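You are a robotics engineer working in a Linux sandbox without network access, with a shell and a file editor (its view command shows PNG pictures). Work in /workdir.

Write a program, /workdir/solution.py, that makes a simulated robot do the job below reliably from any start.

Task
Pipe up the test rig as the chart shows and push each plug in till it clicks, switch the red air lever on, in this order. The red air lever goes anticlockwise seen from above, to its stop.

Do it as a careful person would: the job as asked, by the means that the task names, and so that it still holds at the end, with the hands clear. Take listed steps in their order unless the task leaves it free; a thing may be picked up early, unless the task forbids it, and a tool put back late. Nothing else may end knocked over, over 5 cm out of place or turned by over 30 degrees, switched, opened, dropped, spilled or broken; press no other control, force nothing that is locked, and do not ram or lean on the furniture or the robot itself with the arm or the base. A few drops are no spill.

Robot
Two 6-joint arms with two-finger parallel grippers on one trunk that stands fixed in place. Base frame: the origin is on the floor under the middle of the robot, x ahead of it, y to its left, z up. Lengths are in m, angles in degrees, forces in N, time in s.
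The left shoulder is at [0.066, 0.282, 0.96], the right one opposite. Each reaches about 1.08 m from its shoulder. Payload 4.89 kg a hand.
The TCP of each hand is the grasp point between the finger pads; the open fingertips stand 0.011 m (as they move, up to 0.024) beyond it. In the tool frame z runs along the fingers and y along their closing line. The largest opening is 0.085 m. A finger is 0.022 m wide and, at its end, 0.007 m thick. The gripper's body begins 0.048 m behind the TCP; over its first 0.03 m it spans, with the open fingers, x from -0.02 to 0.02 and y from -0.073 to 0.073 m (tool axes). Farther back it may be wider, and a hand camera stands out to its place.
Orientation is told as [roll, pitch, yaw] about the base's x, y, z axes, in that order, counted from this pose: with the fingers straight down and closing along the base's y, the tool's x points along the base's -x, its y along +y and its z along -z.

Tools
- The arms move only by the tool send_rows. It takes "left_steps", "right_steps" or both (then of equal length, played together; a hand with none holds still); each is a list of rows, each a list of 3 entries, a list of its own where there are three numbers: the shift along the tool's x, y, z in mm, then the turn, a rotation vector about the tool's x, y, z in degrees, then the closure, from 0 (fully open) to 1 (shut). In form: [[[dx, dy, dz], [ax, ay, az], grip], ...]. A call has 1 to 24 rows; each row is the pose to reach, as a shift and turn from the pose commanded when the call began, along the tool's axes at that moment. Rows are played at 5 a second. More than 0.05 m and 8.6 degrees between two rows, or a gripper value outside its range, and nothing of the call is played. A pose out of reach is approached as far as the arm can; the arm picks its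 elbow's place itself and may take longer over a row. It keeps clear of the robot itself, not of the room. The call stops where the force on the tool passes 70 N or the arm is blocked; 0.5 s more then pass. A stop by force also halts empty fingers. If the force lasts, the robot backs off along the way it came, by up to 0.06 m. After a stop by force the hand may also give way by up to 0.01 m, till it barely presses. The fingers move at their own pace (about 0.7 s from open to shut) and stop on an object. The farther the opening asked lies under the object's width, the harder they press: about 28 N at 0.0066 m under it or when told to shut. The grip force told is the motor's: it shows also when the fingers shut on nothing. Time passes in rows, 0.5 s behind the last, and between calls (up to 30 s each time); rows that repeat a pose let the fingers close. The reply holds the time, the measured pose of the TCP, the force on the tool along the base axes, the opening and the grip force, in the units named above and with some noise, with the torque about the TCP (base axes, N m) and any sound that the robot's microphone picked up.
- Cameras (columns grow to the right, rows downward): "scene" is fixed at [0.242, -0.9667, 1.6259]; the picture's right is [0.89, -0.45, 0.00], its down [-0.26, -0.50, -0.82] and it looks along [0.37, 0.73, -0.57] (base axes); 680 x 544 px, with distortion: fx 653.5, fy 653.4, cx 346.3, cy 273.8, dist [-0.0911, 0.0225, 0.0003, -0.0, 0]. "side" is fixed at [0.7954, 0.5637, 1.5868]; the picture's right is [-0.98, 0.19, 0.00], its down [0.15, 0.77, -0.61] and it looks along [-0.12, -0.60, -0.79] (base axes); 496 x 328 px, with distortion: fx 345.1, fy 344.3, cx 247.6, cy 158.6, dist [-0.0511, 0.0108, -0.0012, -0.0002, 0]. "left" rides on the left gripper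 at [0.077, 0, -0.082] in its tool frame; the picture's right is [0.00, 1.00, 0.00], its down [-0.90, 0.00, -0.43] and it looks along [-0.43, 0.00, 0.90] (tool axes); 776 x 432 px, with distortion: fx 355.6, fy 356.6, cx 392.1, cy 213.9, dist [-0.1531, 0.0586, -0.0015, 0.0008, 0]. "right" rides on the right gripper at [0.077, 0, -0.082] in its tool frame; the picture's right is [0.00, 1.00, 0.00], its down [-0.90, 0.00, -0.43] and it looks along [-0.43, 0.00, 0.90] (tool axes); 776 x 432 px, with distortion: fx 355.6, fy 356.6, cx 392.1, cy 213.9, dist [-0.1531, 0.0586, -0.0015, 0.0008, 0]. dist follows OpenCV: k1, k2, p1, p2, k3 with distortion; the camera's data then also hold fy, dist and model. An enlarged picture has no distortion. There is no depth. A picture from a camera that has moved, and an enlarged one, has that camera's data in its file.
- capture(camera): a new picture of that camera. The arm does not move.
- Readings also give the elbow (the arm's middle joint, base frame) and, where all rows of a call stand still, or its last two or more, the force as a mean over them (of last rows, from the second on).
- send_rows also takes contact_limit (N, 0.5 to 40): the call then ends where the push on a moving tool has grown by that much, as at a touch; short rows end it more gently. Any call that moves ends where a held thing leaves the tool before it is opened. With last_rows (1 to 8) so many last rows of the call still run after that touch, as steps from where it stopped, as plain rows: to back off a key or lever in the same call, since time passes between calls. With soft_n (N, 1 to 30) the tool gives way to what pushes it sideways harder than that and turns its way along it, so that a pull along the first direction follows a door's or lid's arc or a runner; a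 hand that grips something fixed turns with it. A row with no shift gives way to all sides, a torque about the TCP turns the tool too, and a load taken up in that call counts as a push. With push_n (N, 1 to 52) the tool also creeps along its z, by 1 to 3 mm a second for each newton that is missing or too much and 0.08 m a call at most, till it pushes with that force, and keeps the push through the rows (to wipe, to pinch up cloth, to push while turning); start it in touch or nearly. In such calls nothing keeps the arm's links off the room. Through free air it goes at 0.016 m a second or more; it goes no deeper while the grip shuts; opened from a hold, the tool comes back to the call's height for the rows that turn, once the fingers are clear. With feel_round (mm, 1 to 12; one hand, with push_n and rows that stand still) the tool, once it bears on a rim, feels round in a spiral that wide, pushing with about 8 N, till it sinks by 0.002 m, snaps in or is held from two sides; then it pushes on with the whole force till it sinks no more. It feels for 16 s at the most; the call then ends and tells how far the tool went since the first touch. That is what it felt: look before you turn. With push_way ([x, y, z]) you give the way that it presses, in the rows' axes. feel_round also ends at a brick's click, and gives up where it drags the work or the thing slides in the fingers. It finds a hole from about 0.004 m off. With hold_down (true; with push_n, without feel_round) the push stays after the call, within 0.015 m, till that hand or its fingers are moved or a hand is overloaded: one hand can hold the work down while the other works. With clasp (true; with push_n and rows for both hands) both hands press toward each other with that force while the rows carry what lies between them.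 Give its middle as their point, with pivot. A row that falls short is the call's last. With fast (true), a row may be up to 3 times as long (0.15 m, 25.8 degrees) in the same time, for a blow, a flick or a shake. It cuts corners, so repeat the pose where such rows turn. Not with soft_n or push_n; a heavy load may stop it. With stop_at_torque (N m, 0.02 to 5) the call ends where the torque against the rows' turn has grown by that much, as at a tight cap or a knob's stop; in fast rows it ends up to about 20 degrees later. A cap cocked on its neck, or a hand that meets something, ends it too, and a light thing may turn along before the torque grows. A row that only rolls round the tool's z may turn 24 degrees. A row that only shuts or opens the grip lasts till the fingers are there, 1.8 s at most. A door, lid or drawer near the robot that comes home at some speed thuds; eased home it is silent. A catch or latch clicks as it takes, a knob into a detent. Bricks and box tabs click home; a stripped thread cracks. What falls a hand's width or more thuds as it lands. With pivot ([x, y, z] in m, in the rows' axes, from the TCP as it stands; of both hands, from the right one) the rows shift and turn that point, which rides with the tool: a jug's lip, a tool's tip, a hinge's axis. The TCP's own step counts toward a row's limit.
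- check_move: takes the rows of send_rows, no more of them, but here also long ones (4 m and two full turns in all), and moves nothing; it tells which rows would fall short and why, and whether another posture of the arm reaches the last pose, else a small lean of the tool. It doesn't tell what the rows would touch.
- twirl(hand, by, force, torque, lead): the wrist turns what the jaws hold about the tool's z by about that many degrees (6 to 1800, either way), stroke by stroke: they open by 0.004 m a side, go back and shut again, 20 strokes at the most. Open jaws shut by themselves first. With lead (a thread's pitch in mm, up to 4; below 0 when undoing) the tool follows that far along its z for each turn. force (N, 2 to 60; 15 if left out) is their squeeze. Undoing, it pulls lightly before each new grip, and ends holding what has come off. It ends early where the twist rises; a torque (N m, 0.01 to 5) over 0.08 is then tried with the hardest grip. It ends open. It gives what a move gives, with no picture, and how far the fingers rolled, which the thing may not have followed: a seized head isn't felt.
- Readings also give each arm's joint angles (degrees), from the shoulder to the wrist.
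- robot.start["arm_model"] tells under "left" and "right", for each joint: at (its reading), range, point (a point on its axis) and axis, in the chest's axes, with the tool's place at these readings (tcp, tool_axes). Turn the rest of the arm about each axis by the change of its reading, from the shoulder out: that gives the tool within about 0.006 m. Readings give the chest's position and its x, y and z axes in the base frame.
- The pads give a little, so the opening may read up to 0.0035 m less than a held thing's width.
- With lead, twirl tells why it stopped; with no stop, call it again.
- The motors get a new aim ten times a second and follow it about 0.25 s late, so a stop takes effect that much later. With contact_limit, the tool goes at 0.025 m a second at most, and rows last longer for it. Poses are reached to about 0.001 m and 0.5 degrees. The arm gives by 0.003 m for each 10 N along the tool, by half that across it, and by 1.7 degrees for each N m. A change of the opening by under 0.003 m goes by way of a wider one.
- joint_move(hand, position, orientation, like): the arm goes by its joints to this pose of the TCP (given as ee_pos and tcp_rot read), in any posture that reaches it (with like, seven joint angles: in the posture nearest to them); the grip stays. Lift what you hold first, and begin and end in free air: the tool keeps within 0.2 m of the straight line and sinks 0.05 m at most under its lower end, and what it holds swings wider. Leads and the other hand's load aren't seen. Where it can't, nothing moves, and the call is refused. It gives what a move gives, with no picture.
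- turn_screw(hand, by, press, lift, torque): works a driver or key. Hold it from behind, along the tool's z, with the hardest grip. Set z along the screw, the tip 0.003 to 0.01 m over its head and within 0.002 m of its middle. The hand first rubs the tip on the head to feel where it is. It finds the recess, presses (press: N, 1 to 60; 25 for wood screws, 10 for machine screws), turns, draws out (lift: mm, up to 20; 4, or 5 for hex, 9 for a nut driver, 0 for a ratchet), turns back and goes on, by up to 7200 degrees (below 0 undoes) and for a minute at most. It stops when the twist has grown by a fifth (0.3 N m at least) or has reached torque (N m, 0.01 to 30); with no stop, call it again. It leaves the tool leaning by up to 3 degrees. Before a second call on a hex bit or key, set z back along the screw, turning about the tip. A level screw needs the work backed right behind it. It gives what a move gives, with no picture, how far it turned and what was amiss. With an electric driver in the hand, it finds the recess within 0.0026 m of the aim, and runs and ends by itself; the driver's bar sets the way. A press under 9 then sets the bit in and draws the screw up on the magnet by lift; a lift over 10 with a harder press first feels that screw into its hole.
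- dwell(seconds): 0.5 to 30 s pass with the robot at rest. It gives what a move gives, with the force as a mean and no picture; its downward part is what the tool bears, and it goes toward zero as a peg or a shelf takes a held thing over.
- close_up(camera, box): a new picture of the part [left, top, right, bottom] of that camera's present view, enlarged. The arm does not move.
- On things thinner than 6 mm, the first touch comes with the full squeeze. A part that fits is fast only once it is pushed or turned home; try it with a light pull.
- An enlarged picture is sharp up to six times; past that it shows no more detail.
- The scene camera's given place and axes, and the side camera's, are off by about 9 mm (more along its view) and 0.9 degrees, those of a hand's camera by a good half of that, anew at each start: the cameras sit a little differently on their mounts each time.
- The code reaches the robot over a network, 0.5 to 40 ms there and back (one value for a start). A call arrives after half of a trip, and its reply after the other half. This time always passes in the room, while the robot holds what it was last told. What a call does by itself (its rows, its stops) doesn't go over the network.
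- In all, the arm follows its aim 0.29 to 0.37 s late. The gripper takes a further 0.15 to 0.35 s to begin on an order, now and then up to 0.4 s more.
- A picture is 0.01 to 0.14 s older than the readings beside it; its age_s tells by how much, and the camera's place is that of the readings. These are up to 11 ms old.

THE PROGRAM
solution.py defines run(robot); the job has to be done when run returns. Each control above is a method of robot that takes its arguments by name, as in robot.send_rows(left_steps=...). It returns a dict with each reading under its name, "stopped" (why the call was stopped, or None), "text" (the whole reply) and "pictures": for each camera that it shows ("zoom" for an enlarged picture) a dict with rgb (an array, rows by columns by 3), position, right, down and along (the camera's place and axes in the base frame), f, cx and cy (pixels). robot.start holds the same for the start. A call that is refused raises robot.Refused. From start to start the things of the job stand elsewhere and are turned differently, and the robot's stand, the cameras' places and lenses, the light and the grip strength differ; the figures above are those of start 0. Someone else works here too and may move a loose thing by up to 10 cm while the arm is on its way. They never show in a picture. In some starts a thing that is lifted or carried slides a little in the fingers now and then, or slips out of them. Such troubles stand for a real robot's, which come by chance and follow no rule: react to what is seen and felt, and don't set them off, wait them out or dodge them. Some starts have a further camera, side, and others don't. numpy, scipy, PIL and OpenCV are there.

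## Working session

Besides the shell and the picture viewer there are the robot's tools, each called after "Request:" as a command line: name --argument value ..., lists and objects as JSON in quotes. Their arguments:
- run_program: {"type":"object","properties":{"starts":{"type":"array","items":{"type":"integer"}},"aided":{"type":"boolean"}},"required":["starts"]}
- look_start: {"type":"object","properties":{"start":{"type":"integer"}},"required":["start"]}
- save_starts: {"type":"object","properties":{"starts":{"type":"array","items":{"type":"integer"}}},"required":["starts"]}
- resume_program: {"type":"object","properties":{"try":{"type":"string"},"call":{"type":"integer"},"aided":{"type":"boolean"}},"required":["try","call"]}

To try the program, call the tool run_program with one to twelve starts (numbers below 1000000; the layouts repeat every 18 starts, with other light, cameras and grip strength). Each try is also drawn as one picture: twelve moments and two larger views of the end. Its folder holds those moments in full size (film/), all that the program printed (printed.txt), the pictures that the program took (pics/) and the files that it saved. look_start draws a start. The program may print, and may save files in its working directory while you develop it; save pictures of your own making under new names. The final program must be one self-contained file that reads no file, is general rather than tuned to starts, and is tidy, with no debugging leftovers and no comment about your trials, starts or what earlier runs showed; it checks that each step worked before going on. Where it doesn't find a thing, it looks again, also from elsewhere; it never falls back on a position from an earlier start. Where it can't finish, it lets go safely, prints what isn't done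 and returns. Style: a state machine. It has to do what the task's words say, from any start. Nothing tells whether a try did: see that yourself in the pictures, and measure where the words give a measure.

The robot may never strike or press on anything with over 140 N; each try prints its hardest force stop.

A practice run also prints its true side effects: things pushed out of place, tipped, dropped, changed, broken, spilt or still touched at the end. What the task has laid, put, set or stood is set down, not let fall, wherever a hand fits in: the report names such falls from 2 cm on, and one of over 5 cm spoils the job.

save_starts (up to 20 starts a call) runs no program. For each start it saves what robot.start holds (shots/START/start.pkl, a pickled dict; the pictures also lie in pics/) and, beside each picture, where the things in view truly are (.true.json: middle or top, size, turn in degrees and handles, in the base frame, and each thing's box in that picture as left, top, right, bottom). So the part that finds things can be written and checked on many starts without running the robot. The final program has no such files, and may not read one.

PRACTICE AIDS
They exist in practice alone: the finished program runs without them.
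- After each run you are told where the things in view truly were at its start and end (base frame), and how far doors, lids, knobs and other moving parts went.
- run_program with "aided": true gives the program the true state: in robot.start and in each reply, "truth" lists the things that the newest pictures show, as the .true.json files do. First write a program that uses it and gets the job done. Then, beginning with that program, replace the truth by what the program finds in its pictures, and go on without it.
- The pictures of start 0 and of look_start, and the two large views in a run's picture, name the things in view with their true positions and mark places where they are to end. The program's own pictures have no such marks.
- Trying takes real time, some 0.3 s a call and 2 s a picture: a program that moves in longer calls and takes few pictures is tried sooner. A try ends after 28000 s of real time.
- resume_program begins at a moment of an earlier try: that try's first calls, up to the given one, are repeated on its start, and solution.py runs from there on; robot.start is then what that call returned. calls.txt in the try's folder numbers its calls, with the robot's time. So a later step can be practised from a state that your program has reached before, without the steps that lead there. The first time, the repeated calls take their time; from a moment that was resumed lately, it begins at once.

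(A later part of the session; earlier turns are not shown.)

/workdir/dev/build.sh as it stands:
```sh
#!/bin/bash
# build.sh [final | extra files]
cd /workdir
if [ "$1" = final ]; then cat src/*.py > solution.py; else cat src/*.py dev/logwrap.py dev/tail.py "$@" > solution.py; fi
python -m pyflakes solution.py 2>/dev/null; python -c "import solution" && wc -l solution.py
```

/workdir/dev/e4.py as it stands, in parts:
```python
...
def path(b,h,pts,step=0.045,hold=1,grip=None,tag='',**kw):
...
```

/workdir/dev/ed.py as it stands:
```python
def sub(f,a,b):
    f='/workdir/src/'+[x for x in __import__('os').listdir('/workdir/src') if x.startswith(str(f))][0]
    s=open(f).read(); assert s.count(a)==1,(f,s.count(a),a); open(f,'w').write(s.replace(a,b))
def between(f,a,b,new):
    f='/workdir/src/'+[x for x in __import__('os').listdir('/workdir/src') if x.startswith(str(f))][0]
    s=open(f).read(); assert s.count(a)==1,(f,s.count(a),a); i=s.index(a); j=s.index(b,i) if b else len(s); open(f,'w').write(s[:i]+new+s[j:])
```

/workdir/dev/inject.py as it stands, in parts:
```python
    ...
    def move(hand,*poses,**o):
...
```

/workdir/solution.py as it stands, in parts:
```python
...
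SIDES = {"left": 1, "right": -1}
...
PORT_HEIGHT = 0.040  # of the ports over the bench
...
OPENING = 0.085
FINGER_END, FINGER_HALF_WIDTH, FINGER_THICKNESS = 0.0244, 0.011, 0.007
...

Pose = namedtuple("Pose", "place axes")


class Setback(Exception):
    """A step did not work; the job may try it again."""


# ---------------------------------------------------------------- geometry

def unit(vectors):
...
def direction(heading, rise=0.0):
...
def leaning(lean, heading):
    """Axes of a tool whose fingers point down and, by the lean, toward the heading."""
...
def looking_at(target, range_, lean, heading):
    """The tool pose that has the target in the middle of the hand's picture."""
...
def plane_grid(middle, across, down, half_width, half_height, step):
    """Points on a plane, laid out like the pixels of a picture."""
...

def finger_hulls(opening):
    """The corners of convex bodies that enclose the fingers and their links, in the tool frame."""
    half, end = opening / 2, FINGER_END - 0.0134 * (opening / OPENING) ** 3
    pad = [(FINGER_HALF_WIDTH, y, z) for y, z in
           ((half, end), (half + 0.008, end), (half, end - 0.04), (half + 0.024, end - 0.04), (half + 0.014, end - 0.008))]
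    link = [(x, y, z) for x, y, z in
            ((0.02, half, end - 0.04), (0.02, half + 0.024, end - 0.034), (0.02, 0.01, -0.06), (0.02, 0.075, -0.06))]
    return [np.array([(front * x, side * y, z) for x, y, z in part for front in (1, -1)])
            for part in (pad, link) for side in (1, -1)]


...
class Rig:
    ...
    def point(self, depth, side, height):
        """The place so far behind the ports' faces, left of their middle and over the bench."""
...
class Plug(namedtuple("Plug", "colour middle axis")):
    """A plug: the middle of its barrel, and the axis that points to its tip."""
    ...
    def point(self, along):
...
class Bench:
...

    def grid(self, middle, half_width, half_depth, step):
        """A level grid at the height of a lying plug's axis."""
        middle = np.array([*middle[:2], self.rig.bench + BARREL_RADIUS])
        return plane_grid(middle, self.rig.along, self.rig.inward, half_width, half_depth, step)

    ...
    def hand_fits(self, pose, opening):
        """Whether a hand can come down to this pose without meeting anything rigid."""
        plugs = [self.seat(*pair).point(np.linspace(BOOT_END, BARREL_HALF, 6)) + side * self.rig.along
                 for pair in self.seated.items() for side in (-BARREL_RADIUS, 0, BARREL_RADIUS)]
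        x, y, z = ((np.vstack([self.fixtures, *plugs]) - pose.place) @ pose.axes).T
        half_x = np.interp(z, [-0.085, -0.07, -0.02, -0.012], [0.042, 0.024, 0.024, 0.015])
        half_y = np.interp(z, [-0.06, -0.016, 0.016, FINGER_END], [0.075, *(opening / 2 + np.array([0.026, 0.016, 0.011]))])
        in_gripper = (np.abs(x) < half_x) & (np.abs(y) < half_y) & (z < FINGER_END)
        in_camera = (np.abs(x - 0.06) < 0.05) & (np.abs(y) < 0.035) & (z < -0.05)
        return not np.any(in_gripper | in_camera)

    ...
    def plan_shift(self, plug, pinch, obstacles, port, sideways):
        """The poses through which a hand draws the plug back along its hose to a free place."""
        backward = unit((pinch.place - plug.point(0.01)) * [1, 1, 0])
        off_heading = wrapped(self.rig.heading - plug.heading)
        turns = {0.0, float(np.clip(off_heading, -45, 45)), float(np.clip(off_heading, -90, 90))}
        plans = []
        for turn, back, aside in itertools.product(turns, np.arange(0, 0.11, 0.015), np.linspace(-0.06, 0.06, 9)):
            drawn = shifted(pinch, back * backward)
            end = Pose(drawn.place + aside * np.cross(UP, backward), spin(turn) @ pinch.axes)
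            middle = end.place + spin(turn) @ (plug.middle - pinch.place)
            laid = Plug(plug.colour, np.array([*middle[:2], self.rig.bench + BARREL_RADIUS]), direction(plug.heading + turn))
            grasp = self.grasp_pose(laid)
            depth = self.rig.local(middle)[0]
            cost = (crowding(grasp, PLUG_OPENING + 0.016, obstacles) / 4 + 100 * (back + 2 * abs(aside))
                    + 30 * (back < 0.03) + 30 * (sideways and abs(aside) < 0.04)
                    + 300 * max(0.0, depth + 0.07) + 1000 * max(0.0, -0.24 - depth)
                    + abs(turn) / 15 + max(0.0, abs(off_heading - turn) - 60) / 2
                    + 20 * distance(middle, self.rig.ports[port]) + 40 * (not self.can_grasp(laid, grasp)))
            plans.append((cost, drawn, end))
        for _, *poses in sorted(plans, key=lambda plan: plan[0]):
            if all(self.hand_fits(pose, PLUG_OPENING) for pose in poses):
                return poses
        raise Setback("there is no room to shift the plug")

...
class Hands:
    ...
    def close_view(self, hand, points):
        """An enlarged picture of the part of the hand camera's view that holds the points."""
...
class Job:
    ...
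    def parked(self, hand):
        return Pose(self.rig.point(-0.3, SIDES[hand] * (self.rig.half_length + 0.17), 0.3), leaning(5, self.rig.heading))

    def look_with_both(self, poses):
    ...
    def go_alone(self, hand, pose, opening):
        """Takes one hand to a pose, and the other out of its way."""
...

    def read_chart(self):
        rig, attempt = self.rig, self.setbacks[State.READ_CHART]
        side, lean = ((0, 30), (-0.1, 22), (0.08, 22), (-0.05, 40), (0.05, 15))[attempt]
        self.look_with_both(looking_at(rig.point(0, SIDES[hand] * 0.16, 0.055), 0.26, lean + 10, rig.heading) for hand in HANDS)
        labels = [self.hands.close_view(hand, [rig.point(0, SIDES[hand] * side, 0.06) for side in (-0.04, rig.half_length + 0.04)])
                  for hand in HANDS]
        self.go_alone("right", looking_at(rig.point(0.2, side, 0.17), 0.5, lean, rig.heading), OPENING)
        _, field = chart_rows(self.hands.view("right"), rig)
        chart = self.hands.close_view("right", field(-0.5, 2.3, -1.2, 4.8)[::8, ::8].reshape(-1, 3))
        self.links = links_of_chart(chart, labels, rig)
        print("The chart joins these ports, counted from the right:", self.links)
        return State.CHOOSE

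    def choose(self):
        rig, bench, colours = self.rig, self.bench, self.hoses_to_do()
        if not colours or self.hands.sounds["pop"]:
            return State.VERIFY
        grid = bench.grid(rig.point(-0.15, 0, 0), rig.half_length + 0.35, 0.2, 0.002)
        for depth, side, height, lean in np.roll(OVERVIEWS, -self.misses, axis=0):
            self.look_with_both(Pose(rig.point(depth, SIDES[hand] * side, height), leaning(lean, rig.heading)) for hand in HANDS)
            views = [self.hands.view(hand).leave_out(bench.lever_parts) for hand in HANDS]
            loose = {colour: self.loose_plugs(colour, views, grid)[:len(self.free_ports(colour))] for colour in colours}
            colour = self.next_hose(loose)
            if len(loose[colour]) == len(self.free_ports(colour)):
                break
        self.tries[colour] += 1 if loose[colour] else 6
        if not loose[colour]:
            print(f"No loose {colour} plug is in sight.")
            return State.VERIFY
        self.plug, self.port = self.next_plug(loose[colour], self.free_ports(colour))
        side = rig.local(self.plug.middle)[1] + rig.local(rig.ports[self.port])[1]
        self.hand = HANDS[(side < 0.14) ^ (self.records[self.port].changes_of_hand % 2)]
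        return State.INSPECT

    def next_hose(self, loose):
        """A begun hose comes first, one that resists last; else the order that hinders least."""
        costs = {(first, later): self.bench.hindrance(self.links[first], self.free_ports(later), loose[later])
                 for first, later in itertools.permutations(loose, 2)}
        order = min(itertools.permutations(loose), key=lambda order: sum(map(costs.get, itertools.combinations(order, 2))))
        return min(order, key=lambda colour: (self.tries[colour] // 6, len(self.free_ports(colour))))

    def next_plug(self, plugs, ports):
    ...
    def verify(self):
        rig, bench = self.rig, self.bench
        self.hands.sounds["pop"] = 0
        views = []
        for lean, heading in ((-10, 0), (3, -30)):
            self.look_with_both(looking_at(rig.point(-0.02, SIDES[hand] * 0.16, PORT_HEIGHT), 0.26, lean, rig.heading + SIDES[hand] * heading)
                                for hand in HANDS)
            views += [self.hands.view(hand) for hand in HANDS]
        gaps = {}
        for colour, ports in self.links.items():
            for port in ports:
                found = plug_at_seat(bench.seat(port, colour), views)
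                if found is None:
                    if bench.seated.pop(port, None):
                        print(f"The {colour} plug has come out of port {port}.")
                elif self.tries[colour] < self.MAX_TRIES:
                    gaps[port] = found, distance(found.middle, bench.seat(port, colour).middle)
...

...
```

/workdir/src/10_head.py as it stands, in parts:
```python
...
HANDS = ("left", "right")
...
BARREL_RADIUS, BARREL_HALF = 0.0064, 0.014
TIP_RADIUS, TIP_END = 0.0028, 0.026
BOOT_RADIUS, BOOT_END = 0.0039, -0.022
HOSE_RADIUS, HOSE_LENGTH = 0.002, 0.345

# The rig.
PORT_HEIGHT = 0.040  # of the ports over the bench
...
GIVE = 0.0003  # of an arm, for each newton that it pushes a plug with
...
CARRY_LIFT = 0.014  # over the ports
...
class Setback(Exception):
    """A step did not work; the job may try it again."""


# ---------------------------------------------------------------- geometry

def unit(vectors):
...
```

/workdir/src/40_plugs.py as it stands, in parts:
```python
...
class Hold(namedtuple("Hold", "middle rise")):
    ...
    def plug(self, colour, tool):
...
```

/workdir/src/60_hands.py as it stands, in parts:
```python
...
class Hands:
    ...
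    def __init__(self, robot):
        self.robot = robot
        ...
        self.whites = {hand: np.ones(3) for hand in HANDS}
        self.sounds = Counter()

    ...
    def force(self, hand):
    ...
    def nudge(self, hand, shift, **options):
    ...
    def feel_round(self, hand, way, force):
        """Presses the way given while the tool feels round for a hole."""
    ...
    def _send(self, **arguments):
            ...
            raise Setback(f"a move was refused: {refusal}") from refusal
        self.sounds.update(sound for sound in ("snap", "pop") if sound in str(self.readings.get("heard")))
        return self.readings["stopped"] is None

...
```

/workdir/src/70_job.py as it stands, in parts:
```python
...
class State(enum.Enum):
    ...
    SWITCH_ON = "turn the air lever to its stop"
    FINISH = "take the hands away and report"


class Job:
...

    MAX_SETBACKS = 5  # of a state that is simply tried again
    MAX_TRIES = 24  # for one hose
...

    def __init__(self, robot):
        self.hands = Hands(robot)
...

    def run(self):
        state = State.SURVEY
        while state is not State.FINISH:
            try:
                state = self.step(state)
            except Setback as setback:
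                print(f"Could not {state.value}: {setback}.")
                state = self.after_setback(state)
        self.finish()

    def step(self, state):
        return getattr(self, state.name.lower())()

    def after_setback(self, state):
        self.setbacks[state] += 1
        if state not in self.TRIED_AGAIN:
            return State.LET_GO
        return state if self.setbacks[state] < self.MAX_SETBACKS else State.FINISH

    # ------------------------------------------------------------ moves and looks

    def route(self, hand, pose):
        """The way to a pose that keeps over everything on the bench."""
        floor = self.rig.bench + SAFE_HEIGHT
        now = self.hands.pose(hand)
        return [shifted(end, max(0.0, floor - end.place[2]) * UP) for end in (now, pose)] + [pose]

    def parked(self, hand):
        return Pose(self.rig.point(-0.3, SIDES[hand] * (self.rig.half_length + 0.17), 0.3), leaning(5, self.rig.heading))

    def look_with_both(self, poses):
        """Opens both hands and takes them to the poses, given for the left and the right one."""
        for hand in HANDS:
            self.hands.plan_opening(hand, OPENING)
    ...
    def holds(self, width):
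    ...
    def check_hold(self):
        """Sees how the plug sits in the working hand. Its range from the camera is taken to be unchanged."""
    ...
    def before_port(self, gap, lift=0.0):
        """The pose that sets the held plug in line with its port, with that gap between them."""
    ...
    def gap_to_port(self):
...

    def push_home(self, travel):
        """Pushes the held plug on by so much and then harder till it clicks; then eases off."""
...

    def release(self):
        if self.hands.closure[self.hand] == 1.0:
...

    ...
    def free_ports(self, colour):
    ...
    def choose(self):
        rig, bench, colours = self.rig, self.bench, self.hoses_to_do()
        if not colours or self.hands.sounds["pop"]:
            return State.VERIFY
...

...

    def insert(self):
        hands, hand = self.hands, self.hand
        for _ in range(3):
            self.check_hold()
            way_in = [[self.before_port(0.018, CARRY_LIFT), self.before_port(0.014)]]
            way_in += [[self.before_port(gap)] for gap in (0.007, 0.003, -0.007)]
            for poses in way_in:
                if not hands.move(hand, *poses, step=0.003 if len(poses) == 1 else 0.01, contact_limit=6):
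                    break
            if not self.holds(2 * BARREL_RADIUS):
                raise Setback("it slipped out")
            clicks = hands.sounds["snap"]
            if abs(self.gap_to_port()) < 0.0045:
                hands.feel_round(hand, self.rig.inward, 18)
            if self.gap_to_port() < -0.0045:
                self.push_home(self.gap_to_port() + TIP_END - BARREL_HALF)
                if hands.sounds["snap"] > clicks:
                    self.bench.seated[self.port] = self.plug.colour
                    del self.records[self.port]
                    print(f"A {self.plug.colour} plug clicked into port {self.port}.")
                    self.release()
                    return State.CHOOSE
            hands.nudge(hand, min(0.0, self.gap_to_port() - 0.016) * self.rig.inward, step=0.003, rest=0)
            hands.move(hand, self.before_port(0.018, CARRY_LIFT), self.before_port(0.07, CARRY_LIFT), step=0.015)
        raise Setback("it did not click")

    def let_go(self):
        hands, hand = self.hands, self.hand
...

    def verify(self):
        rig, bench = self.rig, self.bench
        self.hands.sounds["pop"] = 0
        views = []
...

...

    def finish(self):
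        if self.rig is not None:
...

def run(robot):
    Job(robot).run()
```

View /workdir/runs/010_start43/film.png

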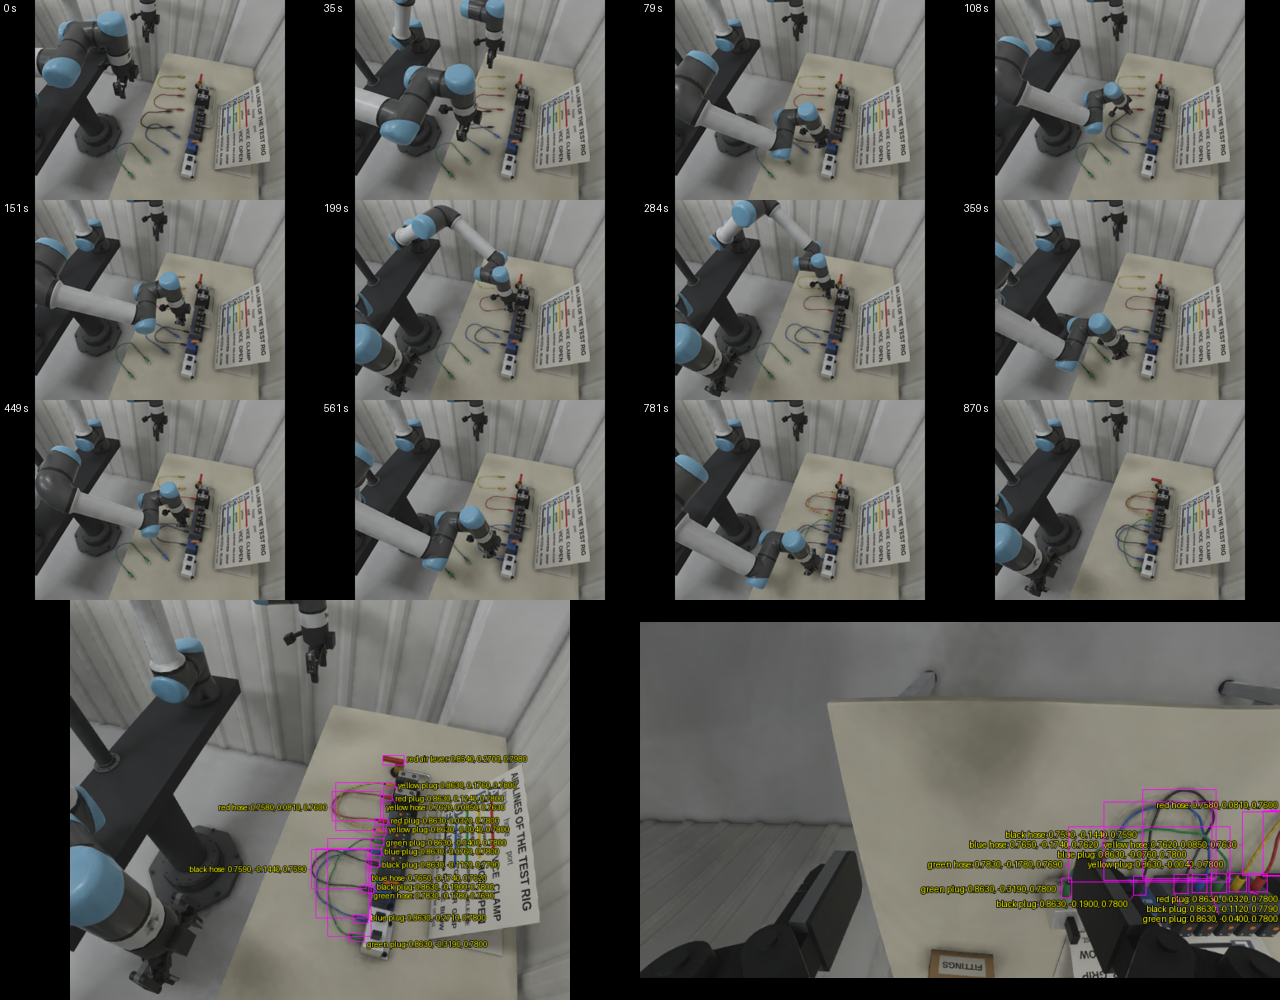

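```bash
cd /workdir; python dev/calls.py 010_start42 46 125 | grep -v "CHOOSE\|INSPEC\|GRASP" | cut -c1-190 | head -60
```

```text
-- ['INSERT', 'right', 1] ('blue', array([ 0.7349, -0.1514,  0.7476]), 6)
46 INSERT:close_up
47 INSERT r 9 {'contact_limit': 6} t70 [0.8256, -0.2655, 0.8] [0.1, -21.0, 0.1] F [0.5, -0.4, -0.4] w 0.0126  
48 INSERT r 4 {'contact_limit': 6} t71 [0.8318, -0.2685, 0.8012] [-0.1, -21.5, -0.2] F [0.7, -0.6, -0.6] w 0.0126  
49 INSERT r 3 {'contact_limit': 6} t72 [0.8367, -0.2673, 0.8017] [0.1, -21.0, 0.2] F [0.3, -0.2, -0.4] w 0.0126  
50 INSERT r 5 {'contact_limit': 6} t74 [0.8385, -0.267, 0.8016] [0.0, -20.7, 0.2] F [-0.9, 0.1, -1.7] w 0.0126 stopped in row 4 (right hand): the force on the tool changed by as much as was 
51 INSERT r 2 {'push_n': 18, 'feel_round': 4} t82 [0.8531, -0.2709, 0.8005] [-0.1, -16.7, -0.5] F [-7.74, 0.31, 0.22] w 0.0126 stopped in row 2 (right hand): it sank and bears again, or is h
52 INSERT r 4 {'contact_limit': 30} t83 [0.8536, -0.2706, 0.8005] [-0.2, -15.9, -0.5] F [-18.1, -1.8, 3.8] w 0.0126  
53 INSERT r 3 {'contact_limit': 30} t84 [0.8559, -0.2706, 0.8004] [-0.3, -15.8, -0.5] F [-18.4, -2.1, 2.5] w 0.0126  
54 INSERT r 3 {'contact_limit': 30} t86 [0.8578, -0.2704, 0.8008] [-0.3, -15.6, -0.4] F [-22.7, -2.0, 2.4] w 0.0126  
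55 INSERT r 4 {} t87 [0.8574, -0.2704, 0.8005] [-0.2, -16.6, -0.6] F [-2.7, -3.2, -0.8] w 0.0126  
56 INSERT r 1 {} t88 [0.8574, -0.2704, 0.8007] [-0.2, -16.6, -0.6] F [-1.35, -0.88, 0.01] w 0.0209  
57 INSERT r 5 {} t90 [0.8311, -0.2712, 0.8872] [-0.2, -16.6, -0.6] F [-0.7, -1.0, 0.1] w 0.0209  
-- ['CARRY', 'right', 4] ('blue', array([ 0.7264, -0.0483,  0.7472]), 60)
75 CARRY: r 15 {'contact_limit': 5} t120 [0.7678, -0.075, 0.8175] [0.1, -20.6, 0.1] F [-0.8, -0.6, -0.2] w 0.0132  
-- ['INSERT', 'right', 4] ('blue', array([ 0.7264, -0.0483,  0.7472]), 60)
76 INSERT:close_up
77 INSERT r 9 {'contact_limit': 6} t124 [0.8235, -0.0779, 0.8055] [-0.1, -21.1, 0.2] F [0.1, -0.2, -0.2] w 0.0132  
78 INSERT r 4 {'contact_limit': 6} t125 [0.8311, -0.0772, 0.8061] [-0.1, -21.1, 0.2] F [-0.1, 0.4, -1.2] w 0.0132  
79 INSERT r 3 {'contact_limit': 6} t126 [0.8344, -0.0768, 0.8062] [-0.1, -21.1, 0.2] F [0.4, 0.3, -1.0] w 0.0132  
80 INSERT r 5 {'contact_limit': 6} t128 [0.8378, -0.0761, 0.8062] [-0.1, -21.0, -0.2] F [-1.0, -0.2, -0.6] w 0.0132 stopped in row 4 (right hand): the force on the tool changed by as much as
81 INSERT r 2 {'push_n': 18, 'feel_round': 4} t145 [0.8398, -0.0765, 0.8074] [-0.3, -20.6, 0.0] F [-7.82, 0.08, -0.14] w 0.0132  {'the right tool went since the first touch': [0.0019, -0.000
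82 INSERT r 7 {} t147 [0.8247, -0.0766, 0.8079] [-1.2, -21.4, 0.3] F [-0.1, -0.2, 0.8] w 0.0132  
83 INSERT r 6 {} t149 [0.7681, -0.0771, 0.8204] [0.2, -20.9, -0.2] F [-0.3, 0.5, 0.7] w 0.0132  
84 INSERT:close_up
85 INSERT r 9 {'contact_limit': 6} t153 [0.8251, -0.0753, 0.8046] [-0.1, -14.2, 0.1] F [-0.3, 0.7, 0.2] w 0.0132  
86 INSERT r 4 {'contact_limit': 6} t154 [0.8337, -0.0761, 0.8035] [-0.1, -14.1, 0.1] F [0.3, -0.9, -0.8] w 0.0132  
87 INSERT r 3 {'contact_limit': 6} t156 [0.8379, -0.0768, 0.8048] [-0.1, -14.2, 0.1] F [0.2, 0.8, -0.5] w 0.0132  
88 INSERT r 5 {'contact_limit': 6} t157 [0.8459, -0.0757, 0.803] [0.2, -13.9, -0.1] F [-4.5, -1.4, 0.6] w 0.0132  
89 INSERT r 7 {'contact_limit': 30} t159 [0.8544, -0.0761, 0.8029] [0.3, -13.4, 0.0] F [-13.5, -1.4, 1.5] w 0.0132  {'heard': 'snap'}
90 INSERT r 3 {} t161 [0.8542, -0.0762, 0.8026] [0.4, -14.0, 0.0] F [-1.5, 0.7, -3.5] w 0.0132  
91 INSERT r 1 {} t162 [0.8542, -0.0757, 0.8035] [0.4, -14.0, 0.0] F [0.04, -0.01, -1.06] w 0.0208  
92 INSERT r 5 {} t163 [0.8327, -0.0755, 0.8907] [0.4, -14.0, 0.0] F [-0.5, -0.4, -0.6] w 0.0208  
-- ['CARRY', 'right', 2] ('black', array([0.7035, 0.0242, 0.747 ]), -1)
110 CARRY: r 23 {'contact_limit': 5} t201 [0.7677, -0.1875, 0.8148] [0.1, -23.6, -0.1] F [0.1, 0.2, -0.8] w 0.0126  
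-- ['INSERT', 'right', 2] ('black', array([0.7035, 0.0242, 0.747 ]), -1)
111 INSERT:close_up
112 INSERT r 9 {'contact_limit': 6} t205 [0.8247, -0.1859, 0.7961] [0.1, -23.4, 0.3] F [0.3, -0.7, 1.1] w 0.0126  
113 INSERT r 4 {'contact_limit': 6} t206 [0.8309, -0.1844, 0.798] [-0.1, -22.8, -0.1] F [-0.3, -0.6, 0.0] w 0.0126  
114 INSERT r 3 {'contact_limit': 6} t207 [0.8343, -0.1847, 0.796] [0.1, -22.4, -0.2] F [-0.9, 0.4, -0.1] w 0.0126  
115 INSERT r 5 {'contact_limit': 6} t208 [0.8377, -0.1842, 0.7962] [-0.1, -22.9, 0.4] F [-0.6, 0.8, 0.8] w 0.0126 stopped in row 4 (right hand): the force on the tool changed by as much as w
116 INSERT r 2 {'push_n': 18, 'feel_round': 4} t225 [0.8504, -0.189, 0.7994] [-1.2, -17.2, -0.8] F [-8.05, 0.15, 0.0] w 0.0126 stopped in row 2 (right hand): it sank and bears again, or is h
117 INSERT r 5 {'contact_limit': 30} t226 [0.8529, -0.1888, 0.7994] [-1.3, -16.4, -0.8] F [-15.2, 0.0, 1.6] w 0.0126  
118 INSERT r 3 {'contact_limit': 30} t228 [0.8551, -0.1889, 0.7996] [-1.4, -16.2, -0.9] F [-19.6, -2.6, 3.1] w 0.0126  {'heard': 'snap'}
119 INSERT r 3 {} t229 [0.8548, -0.1891, 0.7996] [-1.3, -17.1, -0.8] F [-0.2, -0.7, -0.2] w 0.0126  
120 INSERT r 1 {} t230 [0.8548, -0.1891, 0.7996] [-1.3, -17.1, -0.8] F [-0.11, -0.01, 0.34] w 0.0205  
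121 INSERT r 5 {} t232 [0.8281, -0.1869, 0.8842] [-1.3, -17.2, -0.9] F [0.5, -0.7, 0.1] w 0.0205  
```

```bash
cd /workdir; python - <<'E'
exec(open('dev/ed.py').read())
sub(60,'self.sounds = Counter()','self.heard = set()  # the sounds of plugs since they were last heeded')
sub(60,'self.sounds.update(','self.heard.update(')
between(70,'    def push_home(','    def release(','''    def push(self):
        return -self.hands.force(self.hand) @ self.rig.inward

    def push_home(self, travel):
        """Pushes the held plug on by so much and then harder till it clicks; then eases off."""
        for length in (travel + CLICK_FORCE * GIVE, 0.003, 0.003):
            if "snap" in self.hands.heard or self.push() > CLICK_FORCE + 5:
                break
            if not self.hands.nudge(self.hand, length * self.rig.inward, step=0.002, contact_limit=30):
                break
        if self.push() > 3:
            self.hands.nudge(self.hand, -self.push() * GIVE * self.rig.inward, step=0.003)

''')
sub(10,'''HOSE_RADIUS, HOSE_LENGTH = 0.002, 0.345
''','''HOSE_RADIUS, HOSE_LENGTH = 0.002, 0.345
CLICK_FORCE = 18.0  # in newtons; ample for a plug's latch
''')
between(70,'    def insert(self)','    def let_go(','''    def insert(self):
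        hands, hand = self.hands, self.hand
        hands.heard.discard("snap")
        for _ in range(3):
            self.check_hold()
            self.approach_port()
            if "snap" not in hands.heard and abs(self.gap_to_port()) < 0.0045:
                hands.feel_round(hand, self.rig.inward, CLICK_FORCE)
            if "snap" in hands.heard or self.gap_to_port() < -0.0045:
                self.push_home(self.gap_to_port() + TIP_END - BARREL_HALF)
            if "snap" in hands.heard:
                print(f"A {self.plug.colour} plug clicked into port {self.port}.")
                self.bench.seated[self.port] = self.plug.colour
                del self.records[self.port]
                self.release()
                return State.CHOOSE
            hands.nudge(hand, min(0.0, self.gap_to_port() - 0.016) * self.rig.inward, step=0.003, rest=0)
            hands.move(hand, self.before_port(0.018, CARRY_LIFT), self.before_port(0.07, CARRY_LIFT), step=0.015)
        raise Setback("it did not click")

''')
sub(70,'''    def push(self):''','''    def approach_port(self):
        """Brings the held plug's tip into its port, or to the first touch."""
        way_in = [[self.before_port(0.018, CARRY_LIFT), self.before_port(0.014)]]
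        way_in += [[self.before_port(gap)] for gap in (0.007, 0.003, -0.007)]
        for poses in way_in:
            if not self.hands.move(self.hand, *poses, step=0.003 if len(poses) == 1 else 0.01, contact_limit=6):
                break
        if not self.holds(2 * BARREL_RADIUS):
            raise Setback("it slipped out")

    def push(self):''')
sub(70,'self.hands.sounds["pop"]:','"pop" in self.hands.heard:')
sub(70,'self.hands.sounds["pop"] = 0','self.hands.heard.clear()')
between(70,'    MAX_SETBACKS = 5','    def __init__','''    MAX_REPEATS = 5  # of a state that is simply tried again
    MAX_SETBACKS = 100  # in all
    MAX_TRIES = 24  # for one hose
    TRIED_AGAIN = (State.SURVEY, State.READ_CHART, State.LET_GO, State.VERIFY, State.SWITCH_ON)

''')
between(70,'    def run(self):','    # ------------------------------------------------------------ moves','''    def run(self):
        state = State.SURVEY
        while state is not State.DONE:
            try:
                state = self.step(state)
            except (Setback, *FAILED_FITS) as setback:
                print(f"Could not {state.value}: {setback}.")
                state = self.after_setback(state)
        self.report()

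    def step(self, state):
        return getattr(self, state.name.lower())()

    def after_setback(self, state):
        self.setbacks[state] += 1
        if state is State.WITHDRAW:
            return State.DONE
        if state not in self.TRIED_AGAIN:
            return State.LET_GO
        return state if self.setbacks[state] < self.MAX_REPEATS else State.WITHDRAW

    def report(self):
        if not self.links:
            print("Not done: the rig or its chart could not be made out, so nothing is piped up.")
        for colour in self.links:
            if self.free_ports(colour):
                print(f"Not done: the {colour} hose is missing in ports {self.free_ports(colour)}.")
        if self.air_on:
            print("Done: the rig is piped up and the air is on.")
        else:
            print("Not done: the air lever is not at its stop.")

''')
sub(70,'''    FINISH = "take the hands away and report"
''','''    WITHDRAW = "take the hands away"
    DONE = "report"
''')
between(70,'    def finish(self):','def run(robot)','''    def withdraw(self):
        if self.rig is not None:
            self.look_with_both(map(self.parked, HANDS))
        return State.DONE


''')
sub(70,'''            self.release()
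        return State.CHOOSE

    def verify''','''            self.release()
        return State.CHOOSE if sum(self.setbacks.values()) < self.MAX_SETBACKS else State.WITHDRAW

    def verify''')
s=open('src/70_job.py').read().replace('State.FINISH','State.WITHDRAW'); open('src/70_job.py','w').write(s)
sub(10,'''    """A step did not work; the job may try it again."""
''','''    """A step did not work; the job may try it again."""


FAILED_FITS = (ValueError, IndexError, cv2.error)  # what the geometry raises on a picture that shows too little
''')
E
dev/build.sh final; awk 'length>120{print FILENAME":"FNR": "length}' src/*.py; grep -n "sounds" src/*
```

```text
1473 solution.py
src/20_view.py:87: 123
src/58_plan.py:43: 124
src/58_plan.py:100: 125
src/70_job.py:93: 121
src/70_job.py:246: 128
src/70_job.py:247: 131
src/70_job.py:262: 129
src/70_job.py:281: 123
src/70_job.py:397: 142
src/60_hands.py:14:        self.heard = set()  # the sounds of plugs since they were last heeded
```

```bash
cd /workdir; python - <<'E'
exec(open('dev/ed.py').read())
between(20,'def finger_hulls(',None,'''def finger_hulls(opening):
    """The corners of convex bodies that enclose the fingers and their links, in the tool frame."""
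    half, end = opening / 2, FINGER_END - 0.0134 * (opening / OPENING) ** 3
    pad = [(half, end), (half + 0.008, end), (half + 0.014, end - 0.008), (half + 0.024, end - 0.04), (half, end - 0.04)]
    link = [(half, end - 0.04), (half + 0.024, end - 0.034), (0.075, -0.06), (0.01, -0.06)]
    return [np.array([(x, side * y, z) for y, z in profile for x in (-half_width, half_width)])
            for profile, half_width in ((pad, FINGER_HALF_WIDTH), (link, 0.02)) for side in (1, -1)]


''')
sub(20,'''    pad = [(half, end), (half + 0.008, end), (half + 0.014, end - 0.008), (half + 0.024, end - 0.04), (half, end - 0.04)]
''','''    pad = [(half + y, end - z) for y, z in ((0, 0), (0.008, 0), (0.014, 0.008), (0.024, 0.04), (0, 0.04))]
''')
sub(58,'''        half_y = np.interp(z, [-0.06, -0.016, 0.016, FINGER_END], [0.075, *(opening / 2 + np.array([0.026, 0.016, 0.011]))])
''','''        fingers = opening / 2 + np.array([0.026, 0.016, 0.011])
        half_y = np.interp(z, [-0.06, -0.016, 0.016, FINGER_END], [0.075, *fingers])
''')
sub(58,'''            laid = Plug(plug.colour, np.array([*middle[:2], self.rig.bench + BARREL_RADIUS]), direction(plug.heading + turn))
''','''            laid = Plug(plug.colour, self.lying_at(middle), direction(plug.heading + turn))
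''')
sub(58,'''    def grid(self, middle, half_width, half_depth, step):
        """A level grid at the height of a lying plug's axis."""
        middle = np.array([*middle[:2], self.rig.bench + BARREL_RADIUS])
        return plane_grid(middle, self.rig.along''','''    def lying_at(self, place):
        """The place over or under this one at the height of a lying plug's axis."""
        return np.array([*place[:2], self.rig.bench + BARREL_RADIUS])

    def grid(self, middle, half_width, half_depth, step):
        return plane_grid(self.lying_at(middle), self.rig.along''')
sub(70,'''        return Pose(self.rig.point(-0.3, SIDES[hand] * (self.rig.half_length + 0.17), 0.3), leaning(5, self.rig.heading))
''','''        rig = self.rig
        return Pose(rig.point(-0.3, SIDES[hand] * (rig.half_length + 0.17), 0.3), leaning(5, rig.heading))
''')
between(70,'    def read_chart(self)','        _, field = chart_rows','''    def read_chart(self):
        rig, attempt = self.rig, self.setbacks[State.READ_CHART]
        side, lean = ((0, 30), (-0.1, 22), (0.08, 22), (-0.05, 40), (0.05, 15))[attempt]
        self.look_with_both(looking_at(rig.point(0, SIDES[hand] * 0.16, 0.055), 0.26, lean + 10, rig.heading)
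                            for hand in HANDS)
        ends = (-0.04, rig.half_length + 0.04)
        labels = [self.hands.close_view(hand, [rig.point(0, SIDES[hand] * end, 0.06) for end in ends])
                  for hand in HANDS]
        self.go_alone("right", looking_at(rig.point(0.2, side, 0.17), 0.5, lean, rig.heading), OPENING)
''')
sub(70,'''            self.look_with_both(Pose(rig.point(depth, SIDES[hand] * side, height), leaning(lean, rig.heading)) for hand in HANDS)
''','''            self.look_with_both(Pose(rig.point(depth, SIDES[hand] * side, height), leaning(lean, rig.heading))
                                for hand in HANDS)
''')
sub(70,'''        order = min(itertools.permutations(loose), key=lambda order: sum(map(costs.get, itertools.combinations(order, 2))))
''','''        order = min(itertools.permutations(loose),
                    key=lambda colours: sum(costs[pair] for pair in itertools.combinations(colours, 2)))
''')
sub(70,'''            self.look_with_both(looking_at(rig.point(-0.02, SIDES[hand] * 0.16, PORT_HEIGHT), 0.26, lean, rig.heading + SIDES[hand] * heading)
                                for hand in HANDS)
''','''            self.look_with_both(looking_at(rig.point(-0.02, side * 0.16, PORT_HEIGHT), 0.26, lean,
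                                           rig.heading + side * heading) for side in SIDES.values())
''')
sub(10,'''class Setback(Exception):
    """A step did not work; the job may try it again."""


FAILED_FITS = (ValueError, IndexError, cv2.error)  # what the geometry raises on a picture that shows too little
''','''class Setback(Exception):
    """A step did not work; the job may try it again."""
''')
sub(10,'''Pose = namedtuple("Pose", "place axes")
''','''FAILED_FITS = (ValueError, IndexError, cv2.error)  # what a fit raises on pictures that show too little

Pose = namedtuple("Pose", "place axes")
''')
E
dev/build.sh final; awk 'length>120{print FILENAME":"FNR": "length}' src/*.py; python -m pycodestyle --max-line-length=120 solution.py 2>&1 | head -5; python -m pyflakes solution.py 2>&1 | head -3; grep -n "truth\|pickle\|open(" solution.py; tail -n 30 solution.py; grep -n -B3 "^# -----" solution.py | grep -v "^[0-9]*-$" | cut -c1-90
```

```text
1478 solution.py
python3.13: No module named pycodestyle
python3.13: No module named pyflakes

        def astride(turn):
            place = lever.pivot + 0.68 * HANDLE_LENGTH * direction(lever.heading + turn) + (FINGER_END - 0.008) * UP
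            return Pose(place, leaning(0, lever.heading + turn + 180))

        def reached():
            return wrapped(heading_of(hands.pose(hand).place - lever.pivot) - lever.heading)

        self.go_alone(hand, withdrawn(astride(0), 0.05), self.opening)
        self.come_down(astride(0), 0.003)
        free_turn = max(0.0, LEVER_TRAVEL - 8 - wrapped(lever.heading - self.shut_heading))
        hands.move(hand, *map(astride, np.linspace(0, free_turn, 18)), rest=0, contact_limit=14)
        stopped = not hands.move(hand, *map(astride, reached() + np.arange(2, 48, 2)), contact_limit=10)
        eased = astride(reached() - 3)
        hands.move(hand, eased, withdrawn(eased, 0.07), step=0.02)
        turned = wrapped(self.look_at_lever().heading - self.shut_heading)
        if not stopped or turned < LEVER_TRAVEL - 5:
            raise Setback(f"it has turned by {turned:.0f} degrees and is not at its stop")
        print(f"The air lever has turned by {turned:.0f} degrees to its stop.")
        self.air_on = True
        return State.WITHDRAW

    def withdraw(self):
        if self.rig is not None:
            self.look_with_both(map(self.parked, HANDS))
        return State.DONE


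def run(robot):
    Job(robot).run()
63-    """A step did not work; the job may try it again."""
66:# ---------------------------------------------------------------- geometry
--
138-    return np.clip((values - low) / (high - low), 0.0, 1.0)
141:# ---------------------------------------------------------------- pictures
--
229-            for profile, half_width in ((pad, FINGER_HALF_WIDTH), (link, 0.02)) for si
232:# ---------------------------------------------------------------- the ports
--
387-    return np.median((colours + 1) / (colours + 1).mean(1, keepdims=True), axis=0)
390:# ---------------------------------------------------------------- the plugs
--
578-    return Plug(seat.colour, seat.point(-max(gap, 0.0)), seat.axis)
581:# ---------------------------------------------------------------- the room round a pl
--
626-    return np.count_nonzero((np.abs(x) < FINGER_HALF_WIDTH + margin) & (np.abs(y) < ha
629:# ---------------------------------------------------------------- the chart
--
727-    return {colour: sorted(pair) for colour, pair in zip(colours, ports.reshape(-1, 2)
730:# ---------------------------------------------------------------- the air lever
--
764-    return Lever(pivot, heading_of(far_end - pivot))
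767:# ---------------------------------------------------------------- planning
--
895-        return cost
898:# ---------------------------------------------------------------- the hands
--
1005-        return rows
1008:# ---------------------------------------------------------------- the job
```

```bash
cd /workdir; cat > dev/lint.py <<'E'
import ast,builtins,re,dis,types,sys
sys.path.insert(0,'/workdir'); import solution
src=open('/workdir/solution.py').read()
def walk(c):
    for i in dis.get_instructions(c):
        if i.opname=='LOAD_GLOBAL' and not hasattr(solution,i.argval) and not hasattr(builtins,i.argval): print('undefined',i.argval,c.co_name)
    for k in c.co_consts:
        if isinstance(k,types.CodeType): walk(k)
walk(compile(src,'s','exec'))
t=ast.parse(src); names={n.name for n in ast.walk(t) if isinstance(n,(ast.FunctionDef,ast.ClassDef))}|{n.id for n in ast.walk(t) if isinstance(n,ast.Name)}|{n.attr for n in ast.walk(t) if isinstance(n,ast.Attribute) and isinstance(n.ctx,ast.Store)}
print('once:',[n for n in names if len(re.findall(r'\b%s\b'%n,src))==1 and not hasattr(builtins,n)])
E
python dev/lint.py; cp solution.py dev/final_a.txt
```

```text
once: ['verify', 'insert', 'read_chart', 'inspect', 'switch_on', 'let_go', 'survey', 'withdraw', 'carry', 'reseat']
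```

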